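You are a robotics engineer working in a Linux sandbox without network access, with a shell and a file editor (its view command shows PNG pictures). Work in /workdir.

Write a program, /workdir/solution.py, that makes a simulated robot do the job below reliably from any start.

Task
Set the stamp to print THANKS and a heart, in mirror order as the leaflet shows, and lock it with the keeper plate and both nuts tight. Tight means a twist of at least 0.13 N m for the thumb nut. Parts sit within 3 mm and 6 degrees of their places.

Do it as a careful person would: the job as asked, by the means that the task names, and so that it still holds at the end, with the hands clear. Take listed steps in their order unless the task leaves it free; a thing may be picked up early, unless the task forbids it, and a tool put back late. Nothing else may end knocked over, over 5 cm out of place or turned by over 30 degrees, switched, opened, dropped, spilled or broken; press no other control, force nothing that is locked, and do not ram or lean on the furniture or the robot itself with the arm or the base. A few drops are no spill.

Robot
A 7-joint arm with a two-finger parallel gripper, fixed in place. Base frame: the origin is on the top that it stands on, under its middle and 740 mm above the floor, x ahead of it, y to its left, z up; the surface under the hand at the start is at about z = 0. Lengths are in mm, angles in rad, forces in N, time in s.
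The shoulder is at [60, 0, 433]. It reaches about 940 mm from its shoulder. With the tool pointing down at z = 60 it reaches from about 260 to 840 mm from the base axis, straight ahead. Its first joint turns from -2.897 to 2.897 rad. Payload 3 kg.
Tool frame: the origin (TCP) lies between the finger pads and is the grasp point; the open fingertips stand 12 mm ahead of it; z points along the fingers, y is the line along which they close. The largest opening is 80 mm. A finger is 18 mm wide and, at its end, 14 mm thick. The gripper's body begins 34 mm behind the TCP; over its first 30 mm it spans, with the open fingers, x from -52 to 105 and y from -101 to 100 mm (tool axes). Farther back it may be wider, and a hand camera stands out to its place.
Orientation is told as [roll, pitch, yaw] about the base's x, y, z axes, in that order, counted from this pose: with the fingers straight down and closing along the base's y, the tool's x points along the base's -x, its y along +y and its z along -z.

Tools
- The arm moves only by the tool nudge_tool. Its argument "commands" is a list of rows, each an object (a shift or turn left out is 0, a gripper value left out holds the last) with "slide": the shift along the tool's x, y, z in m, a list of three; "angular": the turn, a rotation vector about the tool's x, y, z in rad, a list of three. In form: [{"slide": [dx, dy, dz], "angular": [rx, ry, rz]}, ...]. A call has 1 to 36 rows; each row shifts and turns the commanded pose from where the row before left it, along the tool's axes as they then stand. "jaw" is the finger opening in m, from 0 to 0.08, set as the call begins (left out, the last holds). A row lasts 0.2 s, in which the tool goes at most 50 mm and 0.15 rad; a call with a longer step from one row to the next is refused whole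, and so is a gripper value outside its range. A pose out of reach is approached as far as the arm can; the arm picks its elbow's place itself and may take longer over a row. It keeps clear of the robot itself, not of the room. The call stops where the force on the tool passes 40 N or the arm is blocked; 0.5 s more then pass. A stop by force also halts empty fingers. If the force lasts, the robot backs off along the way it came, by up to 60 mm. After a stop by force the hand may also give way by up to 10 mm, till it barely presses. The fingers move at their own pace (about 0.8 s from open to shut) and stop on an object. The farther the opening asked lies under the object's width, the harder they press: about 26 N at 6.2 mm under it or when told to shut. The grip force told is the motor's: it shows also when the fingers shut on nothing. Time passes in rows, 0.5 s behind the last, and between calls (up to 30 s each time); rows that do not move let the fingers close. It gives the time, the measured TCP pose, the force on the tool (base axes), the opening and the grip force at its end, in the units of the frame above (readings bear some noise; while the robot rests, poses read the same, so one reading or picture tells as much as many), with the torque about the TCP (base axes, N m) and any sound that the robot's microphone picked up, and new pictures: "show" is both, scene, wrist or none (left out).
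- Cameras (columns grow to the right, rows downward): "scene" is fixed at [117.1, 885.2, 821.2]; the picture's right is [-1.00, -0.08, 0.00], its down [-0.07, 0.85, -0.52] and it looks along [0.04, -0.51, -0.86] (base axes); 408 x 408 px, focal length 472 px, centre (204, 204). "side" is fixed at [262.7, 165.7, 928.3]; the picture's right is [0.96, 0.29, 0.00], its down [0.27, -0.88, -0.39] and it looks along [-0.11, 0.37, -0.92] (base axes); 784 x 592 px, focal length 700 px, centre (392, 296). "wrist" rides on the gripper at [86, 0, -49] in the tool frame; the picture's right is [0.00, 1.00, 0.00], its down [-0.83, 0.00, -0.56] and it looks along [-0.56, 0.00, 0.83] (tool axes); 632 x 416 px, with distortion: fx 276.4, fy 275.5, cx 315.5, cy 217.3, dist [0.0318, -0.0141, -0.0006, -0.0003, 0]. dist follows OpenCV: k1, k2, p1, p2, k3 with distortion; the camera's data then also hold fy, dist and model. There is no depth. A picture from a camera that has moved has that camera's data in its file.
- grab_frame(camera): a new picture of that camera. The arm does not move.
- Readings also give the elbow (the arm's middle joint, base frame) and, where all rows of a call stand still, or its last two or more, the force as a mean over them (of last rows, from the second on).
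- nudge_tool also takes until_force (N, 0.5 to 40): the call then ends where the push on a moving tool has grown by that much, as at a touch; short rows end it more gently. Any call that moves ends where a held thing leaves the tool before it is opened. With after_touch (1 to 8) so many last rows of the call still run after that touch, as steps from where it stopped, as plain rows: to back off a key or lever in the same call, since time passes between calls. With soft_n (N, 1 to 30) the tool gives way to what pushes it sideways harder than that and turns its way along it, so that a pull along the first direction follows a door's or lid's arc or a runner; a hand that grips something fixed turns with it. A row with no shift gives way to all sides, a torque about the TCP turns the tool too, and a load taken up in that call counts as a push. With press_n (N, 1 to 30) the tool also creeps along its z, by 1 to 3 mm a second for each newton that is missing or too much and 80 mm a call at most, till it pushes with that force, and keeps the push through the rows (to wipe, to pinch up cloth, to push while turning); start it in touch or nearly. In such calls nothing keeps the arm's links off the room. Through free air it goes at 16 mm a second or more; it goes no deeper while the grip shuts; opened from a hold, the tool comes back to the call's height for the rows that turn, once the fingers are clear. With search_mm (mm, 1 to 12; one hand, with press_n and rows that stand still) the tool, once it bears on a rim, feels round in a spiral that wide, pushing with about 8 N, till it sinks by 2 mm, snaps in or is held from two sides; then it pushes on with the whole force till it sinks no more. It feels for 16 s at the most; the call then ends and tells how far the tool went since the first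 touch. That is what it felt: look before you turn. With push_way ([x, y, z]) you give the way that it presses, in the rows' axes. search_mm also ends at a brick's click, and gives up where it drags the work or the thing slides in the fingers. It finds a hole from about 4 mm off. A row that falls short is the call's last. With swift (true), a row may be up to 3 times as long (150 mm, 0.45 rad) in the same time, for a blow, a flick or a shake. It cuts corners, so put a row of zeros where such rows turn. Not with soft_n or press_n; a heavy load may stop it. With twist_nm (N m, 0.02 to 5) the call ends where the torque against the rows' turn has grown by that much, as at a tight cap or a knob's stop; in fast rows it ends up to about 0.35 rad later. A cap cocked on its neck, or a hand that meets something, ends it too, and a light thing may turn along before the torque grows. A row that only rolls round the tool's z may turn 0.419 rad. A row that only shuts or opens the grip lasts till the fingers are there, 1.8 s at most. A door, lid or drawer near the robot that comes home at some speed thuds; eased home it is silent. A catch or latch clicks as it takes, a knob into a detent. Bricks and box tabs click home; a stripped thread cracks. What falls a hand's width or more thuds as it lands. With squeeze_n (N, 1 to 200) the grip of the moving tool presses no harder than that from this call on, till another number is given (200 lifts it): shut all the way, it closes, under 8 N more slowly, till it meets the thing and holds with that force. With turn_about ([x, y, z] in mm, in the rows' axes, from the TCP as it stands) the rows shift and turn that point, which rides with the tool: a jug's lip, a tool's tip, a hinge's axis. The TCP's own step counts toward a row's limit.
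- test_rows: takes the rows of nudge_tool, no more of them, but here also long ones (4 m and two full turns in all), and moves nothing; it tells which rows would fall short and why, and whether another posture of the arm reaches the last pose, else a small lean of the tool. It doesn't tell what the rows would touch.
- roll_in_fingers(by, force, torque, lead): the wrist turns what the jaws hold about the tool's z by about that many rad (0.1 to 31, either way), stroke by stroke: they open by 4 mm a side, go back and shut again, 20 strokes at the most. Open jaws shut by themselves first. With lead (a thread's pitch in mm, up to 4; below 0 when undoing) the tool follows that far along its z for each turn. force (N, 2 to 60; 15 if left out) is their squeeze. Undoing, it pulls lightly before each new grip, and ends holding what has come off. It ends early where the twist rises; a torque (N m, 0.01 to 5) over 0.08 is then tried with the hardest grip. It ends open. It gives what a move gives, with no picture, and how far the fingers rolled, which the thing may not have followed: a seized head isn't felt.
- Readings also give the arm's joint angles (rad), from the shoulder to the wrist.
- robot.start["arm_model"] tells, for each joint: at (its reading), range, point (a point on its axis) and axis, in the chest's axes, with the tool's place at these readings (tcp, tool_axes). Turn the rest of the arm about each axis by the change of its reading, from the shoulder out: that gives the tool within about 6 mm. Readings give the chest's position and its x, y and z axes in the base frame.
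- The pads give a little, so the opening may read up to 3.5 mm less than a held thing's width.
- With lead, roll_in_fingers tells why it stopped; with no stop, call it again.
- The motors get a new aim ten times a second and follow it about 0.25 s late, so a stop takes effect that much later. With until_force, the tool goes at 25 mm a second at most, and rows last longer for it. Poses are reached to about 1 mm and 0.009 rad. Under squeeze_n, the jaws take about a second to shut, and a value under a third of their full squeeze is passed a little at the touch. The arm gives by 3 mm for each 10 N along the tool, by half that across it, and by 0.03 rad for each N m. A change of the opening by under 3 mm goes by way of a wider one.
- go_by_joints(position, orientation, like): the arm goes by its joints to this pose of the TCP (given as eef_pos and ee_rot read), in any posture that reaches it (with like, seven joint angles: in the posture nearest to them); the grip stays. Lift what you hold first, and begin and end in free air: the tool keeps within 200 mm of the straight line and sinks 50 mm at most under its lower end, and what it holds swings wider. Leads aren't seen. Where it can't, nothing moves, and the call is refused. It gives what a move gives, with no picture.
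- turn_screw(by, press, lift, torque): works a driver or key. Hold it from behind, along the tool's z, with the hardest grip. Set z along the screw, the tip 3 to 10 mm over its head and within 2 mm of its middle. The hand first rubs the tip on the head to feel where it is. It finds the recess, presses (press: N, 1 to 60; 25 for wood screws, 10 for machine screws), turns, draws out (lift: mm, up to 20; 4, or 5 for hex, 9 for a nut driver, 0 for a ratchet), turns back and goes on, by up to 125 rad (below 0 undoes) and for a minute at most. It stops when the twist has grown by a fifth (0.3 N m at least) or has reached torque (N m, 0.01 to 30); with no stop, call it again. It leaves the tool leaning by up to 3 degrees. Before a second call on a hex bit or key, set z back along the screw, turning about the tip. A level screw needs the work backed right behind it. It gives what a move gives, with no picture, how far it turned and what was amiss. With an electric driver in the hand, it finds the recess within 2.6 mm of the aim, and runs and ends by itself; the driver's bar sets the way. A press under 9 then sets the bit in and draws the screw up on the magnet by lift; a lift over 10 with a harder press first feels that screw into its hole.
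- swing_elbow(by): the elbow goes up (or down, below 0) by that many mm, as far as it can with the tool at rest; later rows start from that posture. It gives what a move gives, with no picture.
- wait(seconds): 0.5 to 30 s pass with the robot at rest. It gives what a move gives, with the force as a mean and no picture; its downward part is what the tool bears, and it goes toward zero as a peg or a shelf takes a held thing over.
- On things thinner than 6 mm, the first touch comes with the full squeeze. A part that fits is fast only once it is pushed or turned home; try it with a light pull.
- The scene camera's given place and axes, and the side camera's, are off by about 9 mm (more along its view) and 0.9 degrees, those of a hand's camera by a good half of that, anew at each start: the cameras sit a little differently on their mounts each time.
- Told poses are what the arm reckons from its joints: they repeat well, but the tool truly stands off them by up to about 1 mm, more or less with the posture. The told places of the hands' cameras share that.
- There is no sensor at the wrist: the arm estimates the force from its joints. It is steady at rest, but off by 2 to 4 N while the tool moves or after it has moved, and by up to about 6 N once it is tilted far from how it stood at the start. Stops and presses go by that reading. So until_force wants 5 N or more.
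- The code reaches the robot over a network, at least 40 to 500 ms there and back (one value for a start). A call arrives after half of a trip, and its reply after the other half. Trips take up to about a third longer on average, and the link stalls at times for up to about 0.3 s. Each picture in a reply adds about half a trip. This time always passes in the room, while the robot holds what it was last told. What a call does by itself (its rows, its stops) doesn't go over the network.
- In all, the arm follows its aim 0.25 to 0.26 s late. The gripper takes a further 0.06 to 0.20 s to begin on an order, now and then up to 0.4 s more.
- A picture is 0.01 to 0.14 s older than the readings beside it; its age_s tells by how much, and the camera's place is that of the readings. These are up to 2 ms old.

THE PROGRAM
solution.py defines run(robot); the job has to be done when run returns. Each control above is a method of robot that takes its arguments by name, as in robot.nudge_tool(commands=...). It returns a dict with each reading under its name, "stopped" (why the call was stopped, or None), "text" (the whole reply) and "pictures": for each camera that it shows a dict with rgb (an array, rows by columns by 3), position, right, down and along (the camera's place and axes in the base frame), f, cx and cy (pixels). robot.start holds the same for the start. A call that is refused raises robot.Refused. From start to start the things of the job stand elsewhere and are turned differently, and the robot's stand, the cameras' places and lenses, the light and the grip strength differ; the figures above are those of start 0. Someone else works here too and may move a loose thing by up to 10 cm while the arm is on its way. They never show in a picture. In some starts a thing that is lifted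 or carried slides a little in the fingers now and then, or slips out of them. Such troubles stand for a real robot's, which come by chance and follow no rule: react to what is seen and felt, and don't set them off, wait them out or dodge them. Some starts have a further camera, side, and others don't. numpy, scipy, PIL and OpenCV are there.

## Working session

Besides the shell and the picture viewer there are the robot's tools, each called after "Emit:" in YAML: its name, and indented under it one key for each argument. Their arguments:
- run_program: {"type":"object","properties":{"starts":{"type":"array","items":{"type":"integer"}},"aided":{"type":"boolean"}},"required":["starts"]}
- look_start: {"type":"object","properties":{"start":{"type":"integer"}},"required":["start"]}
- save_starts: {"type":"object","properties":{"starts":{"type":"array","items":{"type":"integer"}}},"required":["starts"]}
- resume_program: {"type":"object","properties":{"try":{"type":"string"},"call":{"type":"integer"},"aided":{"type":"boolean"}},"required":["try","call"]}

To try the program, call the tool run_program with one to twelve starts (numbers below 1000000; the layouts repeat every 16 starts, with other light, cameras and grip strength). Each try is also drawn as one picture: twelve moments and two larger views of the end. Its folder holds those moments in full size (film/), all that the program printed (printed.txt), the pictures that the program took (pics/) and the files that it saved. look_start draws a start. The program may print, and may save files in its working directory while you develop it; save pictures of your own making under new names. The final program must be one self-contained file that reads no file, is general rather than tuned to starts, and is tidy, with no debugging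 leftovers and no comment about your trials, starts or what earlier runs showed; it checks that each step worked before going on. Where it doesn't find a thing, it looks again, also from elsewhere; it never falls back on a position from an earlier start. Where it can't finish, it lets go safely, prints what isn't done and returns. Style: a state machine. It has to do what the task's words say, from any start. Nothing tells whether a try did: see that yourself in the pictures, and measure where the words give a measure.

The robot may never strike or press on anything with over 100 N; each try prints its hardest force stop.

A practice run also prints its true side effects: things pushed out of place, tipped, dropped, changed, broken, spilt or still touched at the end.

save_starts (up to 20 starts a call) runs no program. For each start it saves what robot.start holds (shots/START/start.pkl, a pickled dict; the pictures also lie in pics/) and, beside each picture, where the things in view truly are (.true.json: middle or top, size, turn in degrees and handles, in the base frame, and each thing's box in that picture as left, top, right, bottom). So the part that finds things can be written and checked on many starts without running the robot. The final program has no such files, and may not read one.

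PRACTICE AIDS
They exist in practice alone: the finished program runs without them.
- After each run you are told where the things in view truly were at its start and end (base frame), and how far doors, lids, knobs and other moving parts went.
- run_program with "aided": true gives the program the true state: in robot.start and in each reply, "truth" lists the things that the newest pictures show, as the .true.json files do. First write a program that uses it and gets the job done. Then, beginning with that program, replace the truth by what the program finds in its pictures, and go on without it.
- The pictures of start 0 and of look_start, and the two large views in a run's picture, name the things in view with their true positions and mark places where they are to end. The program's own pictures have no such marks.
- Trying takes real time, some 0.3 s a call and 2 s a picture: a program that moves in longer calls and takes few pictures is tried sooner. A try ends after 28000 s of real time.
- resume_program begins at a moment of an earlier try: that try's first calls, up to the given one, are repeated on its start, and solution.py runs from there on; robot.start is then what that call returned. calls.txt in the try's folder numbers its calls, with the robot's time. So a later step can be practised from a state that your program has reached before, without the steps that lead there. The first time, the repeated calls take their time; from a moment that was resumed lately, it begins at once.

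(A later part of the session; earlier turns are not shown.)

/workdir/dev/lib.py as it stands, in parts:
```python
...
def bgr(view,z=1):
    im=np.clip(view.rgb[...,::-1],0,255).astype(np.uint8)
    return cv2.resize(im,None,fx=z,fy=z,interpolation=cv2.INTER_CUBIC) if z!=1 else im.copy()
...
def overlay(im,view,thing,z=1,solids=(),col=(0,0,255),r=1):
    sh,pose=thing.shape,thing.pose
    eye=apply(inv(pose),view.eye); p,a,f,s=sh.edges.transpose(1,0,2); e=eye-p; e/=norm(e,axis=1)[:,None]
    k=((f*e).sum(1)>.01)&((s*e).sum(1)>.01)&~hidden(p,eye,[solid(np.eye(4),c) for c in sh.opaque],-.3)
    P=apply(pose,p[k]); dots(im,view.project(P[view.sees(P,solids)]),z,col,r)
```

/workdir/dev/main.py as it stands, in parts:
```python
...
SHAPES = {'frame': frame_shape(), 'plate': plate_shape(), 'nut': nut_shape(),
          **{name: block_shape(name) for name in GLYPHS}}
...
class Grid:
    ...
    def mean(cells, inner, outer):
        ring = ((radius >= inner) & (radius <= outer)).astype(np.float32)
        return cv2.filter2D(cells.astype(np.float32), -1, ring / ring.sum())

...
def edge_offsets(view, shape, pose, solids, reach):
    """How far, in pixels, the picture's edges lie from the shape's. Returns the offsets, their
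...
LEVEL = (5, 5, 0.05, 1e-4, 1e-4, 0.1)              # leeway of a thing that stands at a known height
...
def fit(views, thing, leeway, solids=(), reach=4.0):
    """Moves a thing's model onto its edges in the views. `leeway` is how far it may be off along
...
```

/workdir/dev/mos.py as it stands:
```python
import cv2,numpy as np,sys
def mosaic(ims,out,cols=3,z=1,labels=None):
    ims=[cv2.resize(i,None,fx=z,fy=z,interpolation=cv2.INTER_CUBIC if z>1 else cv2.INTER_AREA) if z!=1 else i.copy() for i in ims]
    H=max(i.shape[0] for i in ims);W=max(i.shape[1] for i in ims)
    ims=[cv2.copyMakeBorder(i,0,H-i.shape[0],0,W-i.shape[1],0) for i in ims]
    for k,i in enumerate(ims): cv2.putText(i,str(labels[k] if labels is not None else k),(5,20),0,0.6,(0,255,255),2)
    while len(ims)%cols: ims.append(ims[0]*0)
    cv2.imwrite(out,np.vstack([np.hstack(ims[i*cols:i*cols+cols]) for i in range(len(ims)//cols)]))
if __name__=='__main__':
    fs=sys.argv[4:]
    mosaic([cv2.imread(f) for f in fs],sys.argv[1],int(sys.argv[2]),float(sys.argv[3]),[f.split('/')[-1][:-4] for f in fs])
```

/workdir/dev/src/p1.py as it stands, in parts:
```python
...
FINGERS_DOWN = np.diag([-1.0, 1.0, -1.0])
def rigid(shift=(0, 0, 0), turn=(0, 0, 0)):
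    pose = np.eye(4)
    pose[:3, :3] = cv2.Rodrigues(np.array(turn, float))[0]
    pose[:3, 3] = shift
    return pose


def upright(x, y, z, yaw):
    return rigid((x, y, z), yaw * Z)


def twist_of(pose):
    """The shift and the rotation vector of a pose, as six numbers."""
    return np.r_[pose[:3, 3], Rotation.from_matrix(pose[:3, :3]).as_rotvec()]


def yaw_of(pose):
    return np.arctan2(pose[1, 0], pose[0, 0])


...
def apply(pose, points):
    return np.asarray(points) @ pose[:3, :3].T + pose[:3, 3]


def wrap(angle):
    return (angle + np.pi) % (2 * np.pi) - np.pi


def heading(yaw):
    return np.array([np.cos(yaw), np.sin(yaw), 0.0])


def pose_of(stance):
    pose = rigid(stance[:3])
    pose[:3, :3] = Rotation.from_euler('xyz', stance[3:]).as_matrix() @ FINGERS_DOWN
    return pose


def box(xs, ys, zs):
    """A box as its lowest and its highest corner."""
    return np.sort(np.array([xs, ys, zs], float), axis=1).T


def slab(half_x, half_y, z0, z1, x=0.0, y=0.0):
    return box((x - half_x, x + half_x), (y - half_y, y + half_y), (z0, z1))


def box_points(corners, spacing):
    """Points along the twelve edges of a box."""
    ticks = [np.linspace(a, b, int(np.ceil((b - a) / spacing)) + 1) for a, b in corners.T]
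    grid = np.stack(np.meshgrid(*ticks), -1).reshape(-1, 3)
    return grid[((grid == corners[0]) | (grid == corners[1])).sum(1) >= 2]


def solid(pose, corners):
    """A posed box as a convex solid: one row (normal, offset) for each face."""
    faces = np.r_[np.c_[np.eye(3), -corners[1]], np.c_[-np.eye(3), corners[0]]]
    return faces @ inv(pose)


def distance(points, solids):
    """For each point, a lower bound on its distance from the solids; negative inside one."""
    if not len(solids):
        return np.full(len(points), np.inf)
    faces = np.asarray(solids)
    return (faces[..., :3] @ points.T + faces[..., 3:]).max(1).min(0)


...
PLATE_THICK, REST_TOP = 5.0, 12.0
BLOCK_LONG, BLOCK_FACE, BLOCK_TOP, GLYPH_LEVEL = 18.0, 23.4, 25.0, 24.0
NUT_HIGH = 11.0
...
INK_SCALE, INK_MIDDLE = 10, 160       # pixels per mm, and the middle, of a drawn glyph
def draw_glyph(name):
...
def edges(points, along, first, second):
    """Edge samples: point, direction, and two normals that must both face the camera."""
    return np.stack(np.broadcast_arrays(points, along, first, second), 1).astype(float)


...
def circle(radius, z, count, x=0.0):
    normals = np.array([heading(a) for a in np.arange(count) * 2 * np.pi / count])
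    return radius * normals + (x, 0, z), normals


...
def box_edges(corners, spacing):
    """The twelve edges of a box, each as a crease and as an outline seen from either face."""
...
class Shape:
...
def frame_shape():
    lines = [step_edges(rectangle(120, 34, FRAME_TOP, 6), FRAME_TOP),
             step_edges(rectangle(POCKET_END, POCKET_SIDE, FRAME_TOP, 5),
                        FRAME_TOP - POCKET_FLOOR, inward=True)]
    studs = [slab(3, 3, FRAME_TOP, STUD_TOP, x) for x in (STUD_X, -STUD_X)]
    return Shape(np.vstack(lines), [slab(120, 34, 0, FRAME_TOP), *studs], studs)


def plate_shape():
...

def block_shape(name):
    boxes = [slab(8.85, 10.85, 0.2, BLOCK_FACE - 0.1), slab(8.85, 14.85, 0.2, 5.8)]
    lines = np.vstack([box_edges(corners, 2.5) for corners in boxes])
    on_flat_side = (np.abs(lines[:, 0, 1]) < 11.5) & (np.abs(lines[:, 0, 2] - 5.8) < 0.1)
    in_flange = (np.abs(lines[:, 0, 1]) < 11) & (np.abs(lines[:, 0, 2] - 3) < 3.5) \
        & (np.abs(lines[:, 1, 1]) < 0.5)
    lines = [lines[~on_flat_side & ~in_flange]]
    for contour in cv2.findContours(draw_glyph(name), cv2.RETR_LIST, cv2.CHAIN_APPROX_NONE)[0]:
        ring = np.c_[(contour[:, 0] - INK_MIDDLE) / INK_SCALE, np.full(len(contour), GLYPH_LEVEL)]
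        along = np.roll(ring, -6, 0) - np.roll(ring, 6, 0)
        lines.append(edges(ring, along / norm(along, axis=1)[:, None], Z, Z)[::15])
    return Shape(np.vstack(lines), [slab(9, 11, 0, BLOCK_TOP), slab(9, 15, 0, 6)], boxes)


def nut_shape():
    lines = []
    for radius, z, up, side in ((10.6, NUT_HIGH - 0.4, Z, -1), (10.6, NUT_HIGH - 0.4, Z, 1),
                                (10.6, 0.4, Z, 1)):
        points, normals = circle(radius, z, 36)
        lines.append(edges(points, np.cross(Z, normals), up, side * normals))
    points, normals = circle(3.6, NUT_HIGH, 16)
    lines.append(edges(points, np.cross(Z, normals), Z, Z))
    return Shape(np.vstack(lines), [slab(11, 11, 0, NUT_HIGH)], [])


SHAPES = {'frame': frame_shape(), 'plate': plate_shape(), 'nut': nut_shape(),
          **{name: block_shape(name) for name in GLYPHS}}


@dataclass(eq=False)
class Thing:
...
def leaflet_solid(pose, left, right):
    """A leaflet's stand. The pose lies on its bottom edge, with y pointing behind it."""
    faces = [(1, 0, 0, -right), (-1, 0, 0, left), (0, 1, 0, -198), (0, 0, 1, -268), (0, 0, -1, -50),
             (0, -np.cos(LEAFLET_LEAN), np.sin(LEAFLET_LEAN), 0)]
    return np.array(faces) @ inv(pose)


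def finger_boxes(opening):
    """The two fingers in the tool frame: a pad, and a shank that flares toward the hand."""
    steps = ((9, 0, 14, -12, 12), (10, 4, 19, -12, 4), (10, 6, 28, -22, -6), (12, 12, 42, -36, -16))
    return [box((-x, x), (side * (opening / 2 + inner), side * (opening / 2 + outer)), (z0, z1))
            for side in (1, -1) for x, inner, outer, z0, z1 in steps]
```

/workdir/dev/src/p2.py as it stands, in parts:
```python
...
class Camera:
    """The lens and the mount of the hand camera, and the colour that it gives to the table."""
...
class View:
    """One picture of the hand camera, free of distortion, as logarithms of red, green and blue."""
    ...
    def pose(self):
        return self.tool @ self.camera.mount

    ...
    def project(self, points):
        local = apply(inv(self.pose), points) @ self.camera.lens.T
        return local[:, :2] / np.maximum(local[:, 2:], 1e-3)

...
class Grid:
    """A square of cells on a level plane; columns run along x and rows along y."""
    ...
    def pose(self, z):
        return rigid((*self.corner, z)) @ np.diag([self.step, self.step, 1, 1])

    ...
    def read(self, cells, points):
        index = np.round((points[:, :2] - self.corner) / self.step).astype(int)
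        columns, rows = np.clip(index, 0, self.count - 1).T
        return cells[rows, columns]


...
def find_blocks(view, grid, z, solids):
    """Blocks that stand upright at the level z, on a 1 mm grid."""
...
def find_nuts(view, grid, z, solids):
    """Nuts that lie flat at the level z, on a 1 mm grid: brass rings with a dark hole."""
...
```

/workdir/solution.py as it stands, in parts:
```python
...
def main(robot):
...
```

View /workdir/pics/a.png

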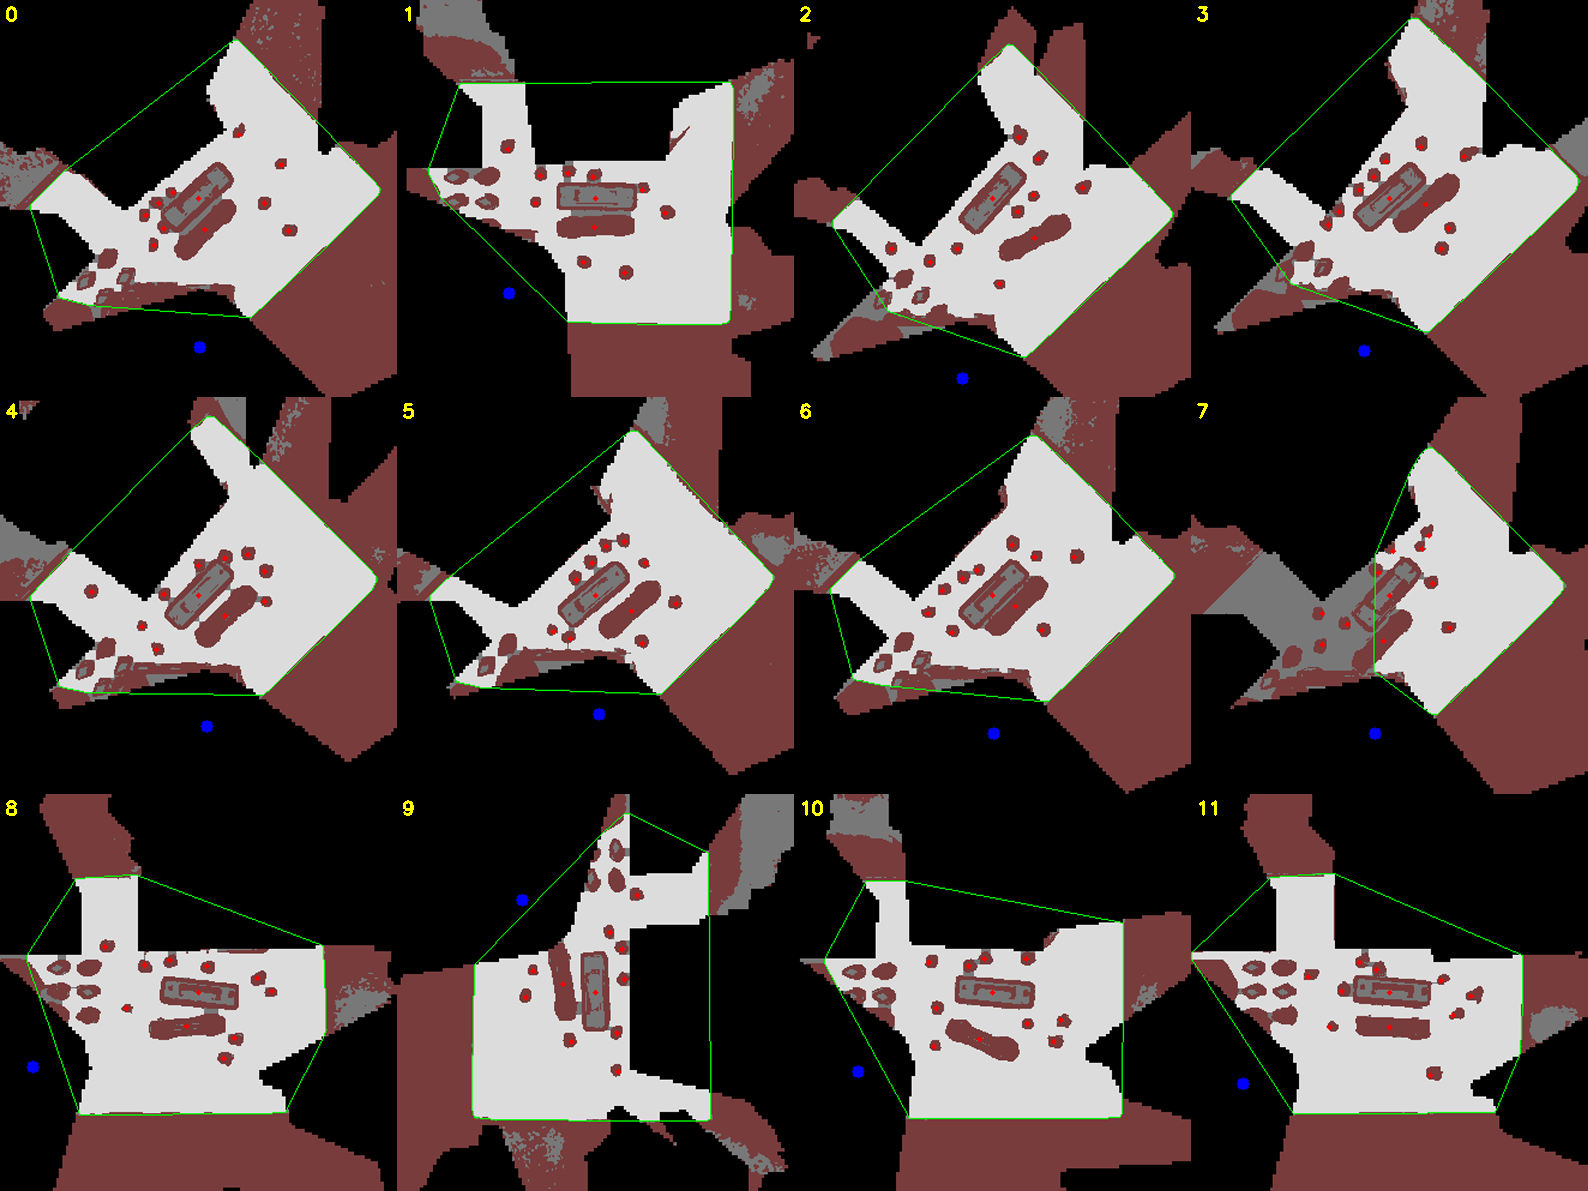

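View /workdir/pics/b.png

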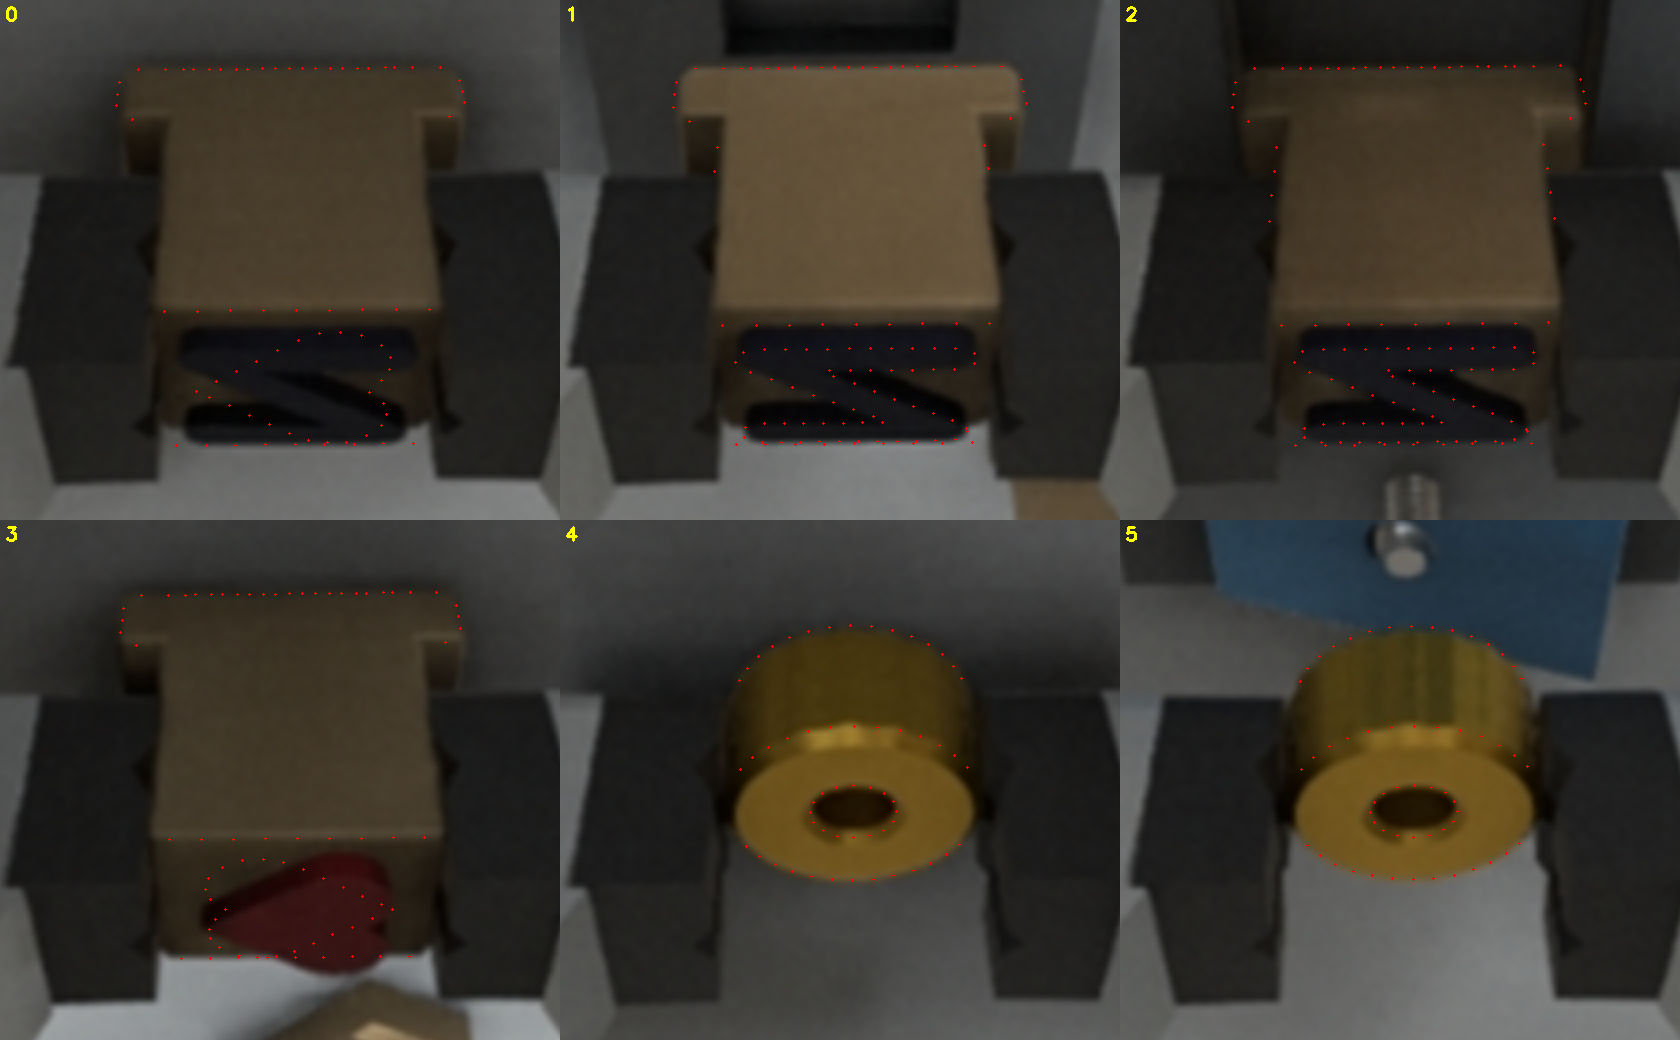

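```bash
cd /workdir; python3 - <<'E'
s=open('dev/src/p1.py').read()
a=s.index('def block_shape'); b=s.index('SHAPES = ')
new='''def block_shape(name):
    boxes = [slab(8.8, 10.85, 0.2, BLOCK_FACE - 0.15), slab(8.8, 14.85, 0.2, 5.8)]
    lines = np.vstack([box_edges(corners, 2.0) for corners in boxes])
    points, along, first, second = lines.transpose(1, 0, 2)
    far_rim = (points[:, 2] > 23) & (second[:, 2] > 0) & ((first * points).sum(1) < 0)
    second[far_rim] -= first[far_rim]                # the glyph hides it at a low angle
    underside = (points[:, 2] < 0.3) & (along[:, 1] > 0)
    lines = [lines[(np.abs(points[:, 1]) > 11.5) | (points[:, 2] > 6.5) | underside]]
    for contour in cv2.findContours(draw_glyph(name), cv2.RETR_LIST, cv2.CHAIN_APPROX_NONE)[0]:
        ring = np.c_[(contour[:, 0] - INK_MIDDLE) / INK_SCALE, np.zeros(len(contour))]
        along = np.roll(ring, -6, 0) - np.roll(ring, 6, 0)
        ring, along = ring[::15], (along / norm(along, axis=1)[:, None])[::15]
        out = np.cross(Z, along)
        lines += [edges(ring + BLOCK_FACE * Z, along, Z, out), edges(ring + BLOCK_TOP * Z, along, Z, -out)]
    return Shape(np.vstack(lines), [slab(9, 11, 0, BLOCK_TOP), slab(9, 15, 0, 6)], boxes)


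def nut_shape():
    """Rings round the nut, each with the slopes (outward, upward) of the faces that meet there."""
    rings = ((9.9, NUT_HIGH, (0, 1), (-1, -1)), (10.9, NUT_HIGH - 1, (1, 1), (-1, 0)),
             (10.9, 1, (1, 0), (-1, 1)), (9.9, 0, (1, -1), (0, 1)), (3.3, NUT_HIGH - 1, (-1, 1), (-1, 1)))
    lines = []
    for radius, z, *faces in rings:
        points, normals = circle(radius, z, round(3 * radius + 8))
        lines.append(edges(points, np.cross(Z, normals), *(out * normals + up * Z for out, up in faces)))
    return Shape(np.vstack(lines), [slab(11, 11, 0, NUT_HIGH)], [])


'''
s=s[:a]+new+s[b:]
s=s.replace("steps = ((9, 0, 14, -12, 12),","steps = ((9, 1.8, 14, -12, 12),")
open('dev/src/p1.py','w').write(s)
E
cat > dev/t10.py <<'E'
from lib import *
L=pickle.load(open('/workdir/runs/006_start13/log.pkl','rb'))
cam=Camera(L[0]); cam.mount=pickle.load(open('/workdir/dev/mount13.pkl','rb')); cam.mount_error=1
cam.table_colour=np.log(np.array([140,143,146],np.float32)+6)
ims=[]
for pre,held,n in((9,range(10,16),'N'),(17,(18,19),'heart'),(32,range(33,38),'nut')):
    v=View(cam,L[pre]); g=Grid(v.tool[:3,3],40,1)
    th=[t for t in find_blocks(v,g,0,[])+find_nuts(v,g,0,[]) if t.name==n][0]
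    f=fit([v],th,LEVEL); f2=fit([v],Thing(n,f.pose),(3,3,3,.02,.02,.1),reach=2); print(n,f.pose[:3,3],f.support,f2.pose[:3,3])
    def crop(v,pose):
        im=bgr(v,4); overlay(im,v,Thing(n,pose),4); u=(v.project(apply(pose,[(0,0,10)]))[0]*4).astype(int); ims.append(im[u[1]-240:u[1]+240,u[0]-240:u[0]+240].copy())
    crop(v,f.pose)
    v=View(cam,L[held[0]]); rel=inv(v.tool)@f.pose; print('  rel',rel[:3,3])
    k=np.round(yaw_of(rel@rigid(turn=(np.pi,0,0)))/np.pi)*np.pi
    nom=rigid((rel[0,3],0,rel[2,3]))@upright(0,0,0,k)@rigid(turn=(np.pi,0,0))
    for i in held:
        v=View(cam,L[i]); f=fit([v],Thing(n,v.tool@nom),(3,.3,3,.005,.1,.005),reach=5)
        print('  ',i,twist_of(inv(v.tool@nom)@f.pose)*[1,1,1,57,57,57],round(f.support,2),np.sqrt(np.diag(inv(f.information+np.diag(1/np.square((3,.3,3,.005,.1,.005))))))[[0,2,4]]*[1,1,57])
        if i==held[0]: crop(v,v.tool@nom)
mosaic(ims,'/workdir/pics/b.png',3)
E
python3 dev/t10.py
```

```text
N [790.35 169.67  -0.  ] 0.8903225806451613 [790.55 169.67  -0.23]
  rel [-0.93  0.9  22.  ]
   10 [ 0.18  0.09  0.47  0.17 -0.68 -0.1 ] 0.82 [0.27 0.18 0.37]
   11 [-0.1  -0.07  0.42 -0.   -0.54 -0.  ] 0.87 [0.27 0.18 0.36]
   12 [ 0.05  0.02  0.35  0.07 -0.63 -0.05] 0.86 [0.26 0.18 0.35]
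   13 [-0.07  0.04  0.44  0.05 -0.64 -0.04] 0.84 [0.26 0.18 0.36]
   14 [ 0.17  0.02  0.32  0.08 -0.66 -0.05] 0.78 [0.27 0.19 0.36]
   15 [ 0.23  0.    0.28  0.09 -0.63 -0.06] 0.82 [0.27 0.19 0.37]
heart [346.53 289.75   0.  ] 0.9338842975206612 [346.4  289.66  -0.09]
  rel [-0.89 -0.33 21.1 ]
   18 [ 0.35  0.17  0.04 -0.02 -0.38 -0.01] 0.9 [0.29 0.22 0.47]
   19 [-0.3   0.    0.51 -0.03 -0.77  0.03] 0.92 [0.28 0.24 0.48]
nut [681.05 158.5   -0.  ] 0.6440677966101694 [682.86 158.69  -2.45]
  rel [ 0.32  0.77 15.1 ]
   33 [ 0.43 -0.03 -0.22 -0.    1.81 -0.  ] 0.86 [0.99 0.56 1.52]
   34 [ 0.8   0.04 -0.5  -0.    1.34 -0.  ] 0.9 [1.02 0.58 1.56]
   35 [ 1.03  0.06 -0.63 -0.    1.39  0.  ] 0.92 [0.98 0.56 1.52]
   36 [ 0.82  0.01 -0.53 -0.    1.3   0.  ] 0.88 [1.04 0.59 1.6 ]
   37 [ 0.91  0.05 -0.48  0.    1.93  0.  ] 0.84 [1.05 0.58 1.54]
```

View /workdir/pics/b.png

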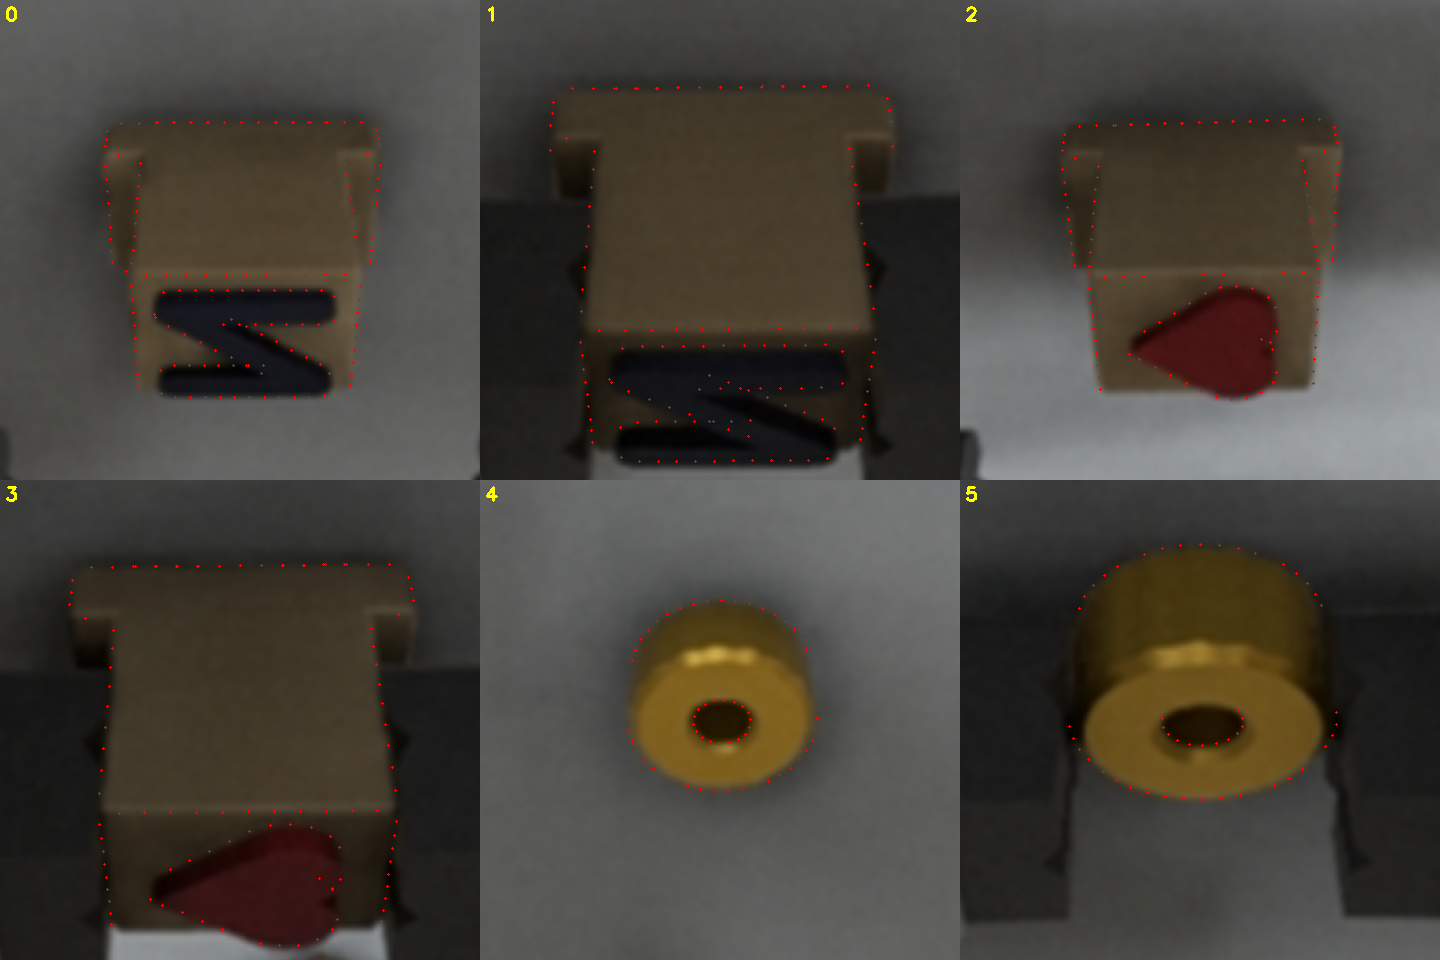

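```bash
cd /workdir; cat > dev/t11.py <<'E'
from lib import *
import main, itertools
L=pickle.load(open('/workdir/runs/006_start13/log.pkl','rb'))
cam=Camera(L[0]); cam.mount=pickle.load(open('/workdir/dev/mount13.pkl','rb')); cam.mount_error=1
V={i:View(cam,L[i]) for i in (4,11,32,33,17,18,19,34,36)}
def shape(rt,rs,c,rh,zh):
    rings = ((rt, NUT_HIGH, (0, 1), (-1, -1)), (rs, NUT_HIGH - c, (1, 1), (-1, 0)),(rs, c, (1, 0), (-1, 1)), (rt, 0, (1, -1), (0, 1)), (rh, zh, (-1, 1), (-1, 1)))
    lines = []
    for radius, z, *faces in rings:
        points, normals = circle(radius, z, round(3 * radius + 8))
        lines.append(edges(points, np.cross(Z, normals), *(out * normals + up * Z for out, up in faces)))
    return Shape(np.vstack(lines), [slab(11, 11, 0, NUT_HIGH)], [])
res=[]
for p in itertools.product((9.5,9.7,9.9),(10.4,10.6,10.8),(1,1.3),(3.1,3.3),(9.7,10.1)):
    main.SHAPES['nut']=shape(*p); sc=[];P=[]
    for vs,xy in(((4,11,32,33),(680.7,158)),((17,18,19),(339.6,239.4))):
        f=fit([V[i] for i in vs],Thing('nut',upright(*xy,0,0)),LEVEL,reach=2)
        for i in vs:
            o,s,n=edge_offsets(V[i],main.SHAPES['nut'],f.pose,[],1.5); sc.append(np.r_[np.minimum(np.abs(o),1),np.ones(n-len(o))].mean())
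    res.append((np.mean(sc),p))
res.sort(); print(*res[:5],sep='\n'); main.SHAPES['nut']=shape(*res[0][1])
for i in (4,11,32,33): print(i,fit([V[i]],Thing('nut',upright(680.7,158,0,0)),LEVEL,reach=2).pose[:3,3],fit([V[i]],Thing('nut',upright(680.7,158,0,0)),(3,3,3,.01,.01,.01),reach=2).pose[:3,3])
E
python3 dev/t11.py; python3 - <<'E'
import pickle,re
for l in open('/workdir/runs/005_start4/printed.txt').read().split('\n'):
    if 'another' in l or 'lean' in l: print(l[:420]); break
L=pickle.load(open('/workdir/runs/007_start4/log.pkl','rb'))
for r in L: print(r['eef_pos'],r['ee_rot'],r['joint angles'])
E
grep -i "another" runs/005_start4/printed.txt | cut -c1-330 | sort | uniq | tail -4
```

```text
(np.float64(0.446031310653753), (9.7, 10.6, 1, 3.3, 10.1))
(np.float64(0.44879913550759626), (9.5, 10.6, 1, 3.3, 10.1))
(np.float64(0.4740633990266962), (9.9, 10.6, 1, 3.3, 10.1))
(np.float64(0.4816196697720141), (9.5, 10.6, 1.3, 3.3, 10.1))
(np.float64(0.4865958428143441), (9.7, 10.6, 1.3, 3.3, 10.1))
4 [681.17 157.49  -0.  ] [681.73 157.25  -0.32]
11 [680.24 158.44  -0.  ] [679.95 158.81  -0.95]
32 [680.83 158.45  -0.  ] [681.33 158.51  -0.64]
33 [681.22 157.72  -0.  ] [681.28 157.72  -0.05]
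T4 0 would fall short: row 1, 2, 3, 4, 5 (row 1: the arm would meet the robot's body; short by 22.0 mm and 0.07 rad; another posture of the arm reaches the last pose)
[390.8, 340.1, 256.7] [0.002, 0.0, 0.0] [0.778, 0.082, 0.021, 2.485, -0.003, 0.572, 0.801]
[313.6, 346.8, 399.9] [-0.003, 0.299, 0.939] [0.871, -0.143, 0.068, 2.272, 0.007, 1.309, -0.005]
[349.6, 396.0, 400.2] [-0.003, 0.299, 0.937] [0.864, 0.037, 0.077, 2.061, -0.005, 1.342, 0.005]
[99.6, 489.0, 399.9] [0.0, 0.3, 1.492] [1.114, 0.04, 0.38, 2.061, -0.014, 1.344, 0.01]
[95.0, 429.2, 399.8] [0.0, 0.298, 1.49] [1.101, -0.148, 0.375, 2.267, 0.049, 1.311, -0.045]
[-59.1, 413.8, 399.3] [0.0, 0.3, 1.848] [1.337, -0.157, 0.496, 2.267, 0.068, 1.314, -0.058]
[-75.2, 471.5, 399.5] [0.0, 0.302, 1.85] [1.332, 0.045, 0.525, 2.059, -0.021, 1.344, 0.017]
T4 0 would fall short: row 1, 2, 3, 4, 5 (row 1: the arm would meet the robot's body; short by 22.0 mm and 0.07 rad; another posture of the arm reaches the last pose)
T4 1.57 would fall short: row 1, 2, 3 (row 1: the arm would meet the robot's body; short by 164.0 mm and 0.105 rad; another posture of the arm reaches the last pose)
T4 3.14 would fall short: row 1, 2, 3 (row 1: the arm would meet the robot's body; short by 164.0 mm and 0.367 rad; another posture of the arm reaches the last pose)
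T4 4.71 would fall short: row 1, 2, 3, 4, 5 (row 1: the arm would meet the robot's body; short by 18.0 mm and 0.087 rad; another posture of the arm reaches the last pose)
```

```bash
cd /workdir; python3 - <<'E'
s=open('dev/src/p1.py').read()
s=s.replace("""    rings = ((9.9, NUT_HIGH, (0, 1), (-1, -1)), (10.9, NUT_HIGH - 1, (1, 1), (-1, 0)),
             (10.9, 1, (1, 0), (-1, 1)), (9.9, 0, (1, -1), (0, 1)), (3.3, NUT_HIGH - 1, (-1, 1), (-1, 1)))""",
"""    rings = ((9.65, NUT_HIGH, (0, 1), (-1, -1)), (10.6, NUT_HIGH - 1, (1, 1), (-1, 0)),
             (10.6, 1, (1, 0), (-1, 1)), (9.65, 0, (1, -1), (0, 1)), (3.3, NUT_HIGH - 0.9, (-1, 1), (-1, 1)))""")
s=s.replace("""SHAPES = {'frame': frame_shape(), 'plate': plate_shape(), 'nut': nut_shape(),
""","""def rest_shape():
    bars = [slab(84, 7, 0, REST_TOP), slab(7, 30, 0, REST_TOP, 78), slab(7, 30, 0, REST_TOP, -78)]
    return Shape(np.zeros((0, 4, 3)), bars, [])


SHAPES = {'frame': frame_shape(), 'plate': plate_shape(), 'rest': rest_shape(), 'nut': nut_shape(),
""")
open('dev/src/p1.py','w').write(s)
E
cat > dev/src/p3.py <<'E'
# ---------------------------------------------------------------------------------------------
# Moving the arm
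# ---------------------------------------------------------------------------------------------

SHOULDER = np.array([60.0, 0.0, 433.0])
WRIST_REACH = 711.0
YAW_RANGE = (-1.9, 3.45)               # of the tool, counted from its azimuth
TRAVEL_LEVEL = 46.0                    # above all that lies on the table
BRISK, CARRYING, SLOW = 45.0, 24.0, 10.0           # mm for each row
STILL = {'slide': [0, 0, 0]}

HAND = np.vstack([box_points(corners, 26) for corners in (
    box((-28, 28), (-102, 102), (-105, -34)), box((-53, 0), (-30, 30), (-105, -34)),
    box((30, 110), (-24, 24), (-95, -38)))])
ROBOT_BODY = [solid(np.eye(4), box((-210, 146), (-150, 215), (70, 100))),
              solid(np.eye(4), slab(32, 32, 70, 900, -155, 172))]


class Setback(Exception):
    """A step did not work out; the job recovers and tries again."""


def azimuth(place):
    return np.arctan2(place[1] - SHOULDER[1], place[0] - SHOULDER[0])


def stance_of(pose, middle=None):
    """A tool pose as a stance, with the yaw near `middle`, or else where the last joint allows."""
    angles = Rotation.from_matrix(pose[:3, :3] @ FINGERS_DOWN).as_euler('xyz')
    middle = azimuth(pose[:3, 3]) + np.mean(YAW_RANGE) if middle is None else middle
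    return np.r_[pose[:3, 3], angles[:2], middle + wrap(angles[2] - middle)]


def raised(stance, by):
    return stance + (0, 0, by, 0, 0, 0)


def between(start, goal, step, turn):
    """Stances from after the start up to the goal, at most a step and a turn apart."""
    count = max(norm(goal[:3] - start[:3]) / step, norm(goal[3:] - start[3:]) / turn, 1e-6)
    return list(np.linspace(start, goal, int(np.ceil(count)) + 1)[1:])


def finger_points(opening):
    return np.vstack([box_points(corners, 5) for corners in finger_boxes(opening)])


class Arm:
    """Turns stances into rows for the robot, and keeps its readings."""

    def __init__(self, robot):
        self.robot = robot
        self.camera = Camera(robot.start)
        self.read(robot.start)
        self.aim = self.stance

    def read(self, reply):
        self.reply = reply
        self.pose = pose_of(np.r_[reply['eef_pos'], reply['ee_rot']])
        self.joints = np.array(reply['joint angles'])
        self.stance = stance_of(self.pose, azimuth(self.pose[:3, 3]) - self.joints[6])
        self.opening = reply['grip_width']

    def rows(self, stances):
        poses = [pose_of(stance) for stance in (self.aim, *stances)]
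        steps = [twist_of(inv(a) @ b) for a, b in zip(poses, poses[1:])]
        return [{'slide': (step[:3] / 1000).tolist(), 'angular': step[3:].tolist()} for step in steps]

    def spread(self, way, step, turn):
        return [stance for a, b in zip([self.aim, *way], way) for stance in between(a, b, step, turn)]

    def nudge(self, stances, rests=0, **options):
        """One call of the robot. Returns None, or why it ended early."""
        self.read(self.robot.nudge_tool(commands=self.rows(stances) + [STILL] * rests, **options))
        stop = self.reply['stopped'] or next((key for key in self.reply if 'out of reach' in key), None)
        self.aim = self.stance if stop else stances[-1] if stances else self.aim
        return stop

    def move(self, way, step=BRISK, look=False, **options):
        """Goes through the stances of a way that should be free; returns a view if asked to."""
        stances = self.spread(way, step, 0.14)
        for calls_left in range((len(stances) - 1) // 34, -1, -1):
            some, stances = stances[:34], stances[34:]
            last = {'show': 'wrist'} if look and not calls_left else {}
            stop = self.nudge(some, rests=int(not calls_left), **options, **last)
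            if stop:
                raise Setback(stop)
        return View(self.camera, self.reply) if look else None

    def settle(self, goal, within=0.55):
        """Goes to a nearby stance and trims away what it stands off."""
        self.move([goal], SLOW)
        allowed = np.array([within] * 2 + [max(within, 0.7)] + [0.006] * 3)
        for _ in range(3):
            off = goal - self.stance
            if (np.abs(off) <= allowed).all():
                break
            self.move([self.aim + 0.7 * off * (np.abs(off) > allowed)], SLOW)

    def feel(self, shift, force, step=2.5):
        """Moves by a shift, but stops at a touch. Returns whether it touched."""
        stop = self.nudge(between(self.aim, self.aim + np.r_[shift, 0, 0, 0], step, 1), until_force=force)
        if stop and 'force' not in stop:
            raise Setback(stop)
        return bool(stop)

    def jaws(self, opening, look=False):
        self.nudge([], rests=1, jaw=opening / 1000, **({'show': 'wrist'} if look else {}))
        return View(self.camera, self.reply) if look else None

    def look(self):
        self.nudge([], rests=1, show='wrist')
        return View(self.camera, self.reply)

    def can_follow(self, way):
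        try:
            verdict = self.robot.test_rows(commands=self.rows(self.spread(way, 150, 0.6)[:36]))
        except self.robot.Refused:
            return False
        return not any('fall short' in key for key in verdict)


class Room:
    """What the arm has to keep clear of."""

    def __init__(self):
        self.leaflets = []             # (pose, left end, right end)
        self.margin = 28.0
        self.table = 0.0               # its height
        self.outline = None            # of the table, as far as it was seen; walls may stand beyond

    @property
    def solids(self):
        return [leaflet_solid(*leaflet) for leaflet in self.leaflets]

    @property
    def screens(self):
        """The leaflets and the robot, a little enlarged: nothing is looked for behind these."""
        return [faces - (0, 0, 0, 6) for faces in self.solids + ROBOT_BODY]

    def slack(self, stance, front):
        """By how much a stance is clear of the leaflets, the robot and the end of its reach.
        `front` holds points of the fingers and their load, in the tool frame."""
        pose = pose_of(stance)
        place, axis = pose[:3, 3], pose[:3, 2]
        neck = place - 207 * axis
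        inward = np.cross(axis, np.cross(SHOULDER - neck, axis))
        wrist = neck + 88 * inward / norm(inward)
        hand = apply(pose, np.vstack([HAND, front]))
        links = np.array([place - 135 * axis, neck, wrist])
        turn = stance[5] - azimuth(place)
        return min(distance(hand, self.solids).min() - self.margin,
                   (distance(links, self.solids) - (48, 55, 70)).min() - self.margin,
                   distance(hand, ROBOT_BODY).min() - 4,
                   (distance(links, ROBOT_BODY) - (45, 45, 55)).min(),
                   hand[:len(HAND), 2].min() - self.table - 8,
                   WRIST_REACH - norm(wrist - SHOULDER),
                   300 * min(turn - YAW_RANGE[0], YAW_RANGE[1] - turn))

    def overhang(self, stance):
        """How far the hand reaches out over the far edges of the table."""
        if self.outline is None:
            return 0.0
        corners = apply(pose_of(stance), [(110, 0, -60), (0, 105, -60), (0, -105, -60), (-55, 0, -60)])
        return max([0.0] + [25 - cv2.pointPolygonTest(self.outline, corner[:2].tolist(), True)
                            for corner in corners if norm(corner[:2] - SHOULDER[:2]) > 520])

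    def lifted(self, stance, front):
        """The stance, raised if need be until hand and load pass over what lies on the table."""
        lowest = apply(pose_of(stance), np.vstack([HAND, front]))[:, 2].min()
        return raised(stance, max(self.table + TRAVEL_LEVEL - lowest, 0))

    def ways(self, start, goal, front):
        """Ways from the start to the goal that are free, the plainer ones first."""
        first, last = self.lifted(start, front), self.lifted(goal, front)

        def drawn_in(stance, radius):
            return np.r_[SHOULDER[:2] + radius * heading(azimuth(stance))[:2], stance[2], 0, 0, stance[5]]

        def turned(stance, like):
            return np.r_[stance[:3], like[3:]]

        for level in (0, 120, 200, 310, 360):
            a, b = (raised(stance, max(level - stance[2], 0)) for stance in (first, last))
            middles = [[], [turned(b, a)], [turned(a, b)]]
            for radius in (460, 380, 560):
                half = drawn_in((a + b) / 2, radius)
                middles += [[half], [drawn_in(a, radius), drawn_in(b, radius)], [turned(half, a), turned(half, b)]]
            for middle in middles:
                way = [first if level < 300 else a, *[self.lifted(s, front) for s in middle],
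                       last if level < 300 else b]
                for way in ([a, *way[1:-1], b], way)[:1 + (0 < level < 300)]:
                    steps = [s for p, q in zip(way, way[1:]) for s in between(p, q, 20, 0.15)]
                    floor = min(self.slack(way[0], front), self.slack(way[-1], front), 0) - 1
                    if all(self.slack(s, front) > floor and self.lifted(s, front)[2] < s[2] + 6 for s in steps[::-1]):
                        yield [*way, goal]


E
cat > dev/hook.py <<'E'


# ---- development hook ----
import pickle as _pickle, time as _time, traceback as _tb
_run = run
class _Logged:
    def __init__(s, robot):
        s._r = robot; s.Refused = robot.Refused; s.start = robot.start; s.log = []; s._add('start', {}, robot.start)
    def _add(s, name, kw, reply):
        r = dict(reply)
        if r.get('pictures'):
            r['pictures'] = {c: {**p, 'rgb': cv2.imencode('.png', p['rgb'])[1]} for c, p in r['pictures'].items() if c == 'wrist'}
        s.log.append((name, kw, r))
    def __getattr__(s, name):
        f = getattr(s._r, name)
        def call(**kw):
            try: reply = f(**kw)
            except s.Refused as e:
                s.log.append((name, kw, str(e))); raise
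            s._add(name, kw, reply); return reply
        return call
_LOG = None
def dbg(*a):
    with open('dbg.txt', 'a') as f:
        print(f'[{len(_LOG.log)-1}]', *[np.round(x, 2) if isinstance(x, (np.ndarray, float, np.floating)) else x for x in a], file=f)
def run(robot):
    global _LOG
    np.set_printoptions(precision=2, suppress=True, linewidth=200)
    _LOG = _Logged(robot)
    try: _run(_LOG)
    except Exception: dbg(_tb.format_exc()); raise
    finally: _pickle.dump(_LOG.log, open('log.pkl', 'wb'))
E
```

```text
(no output)
```

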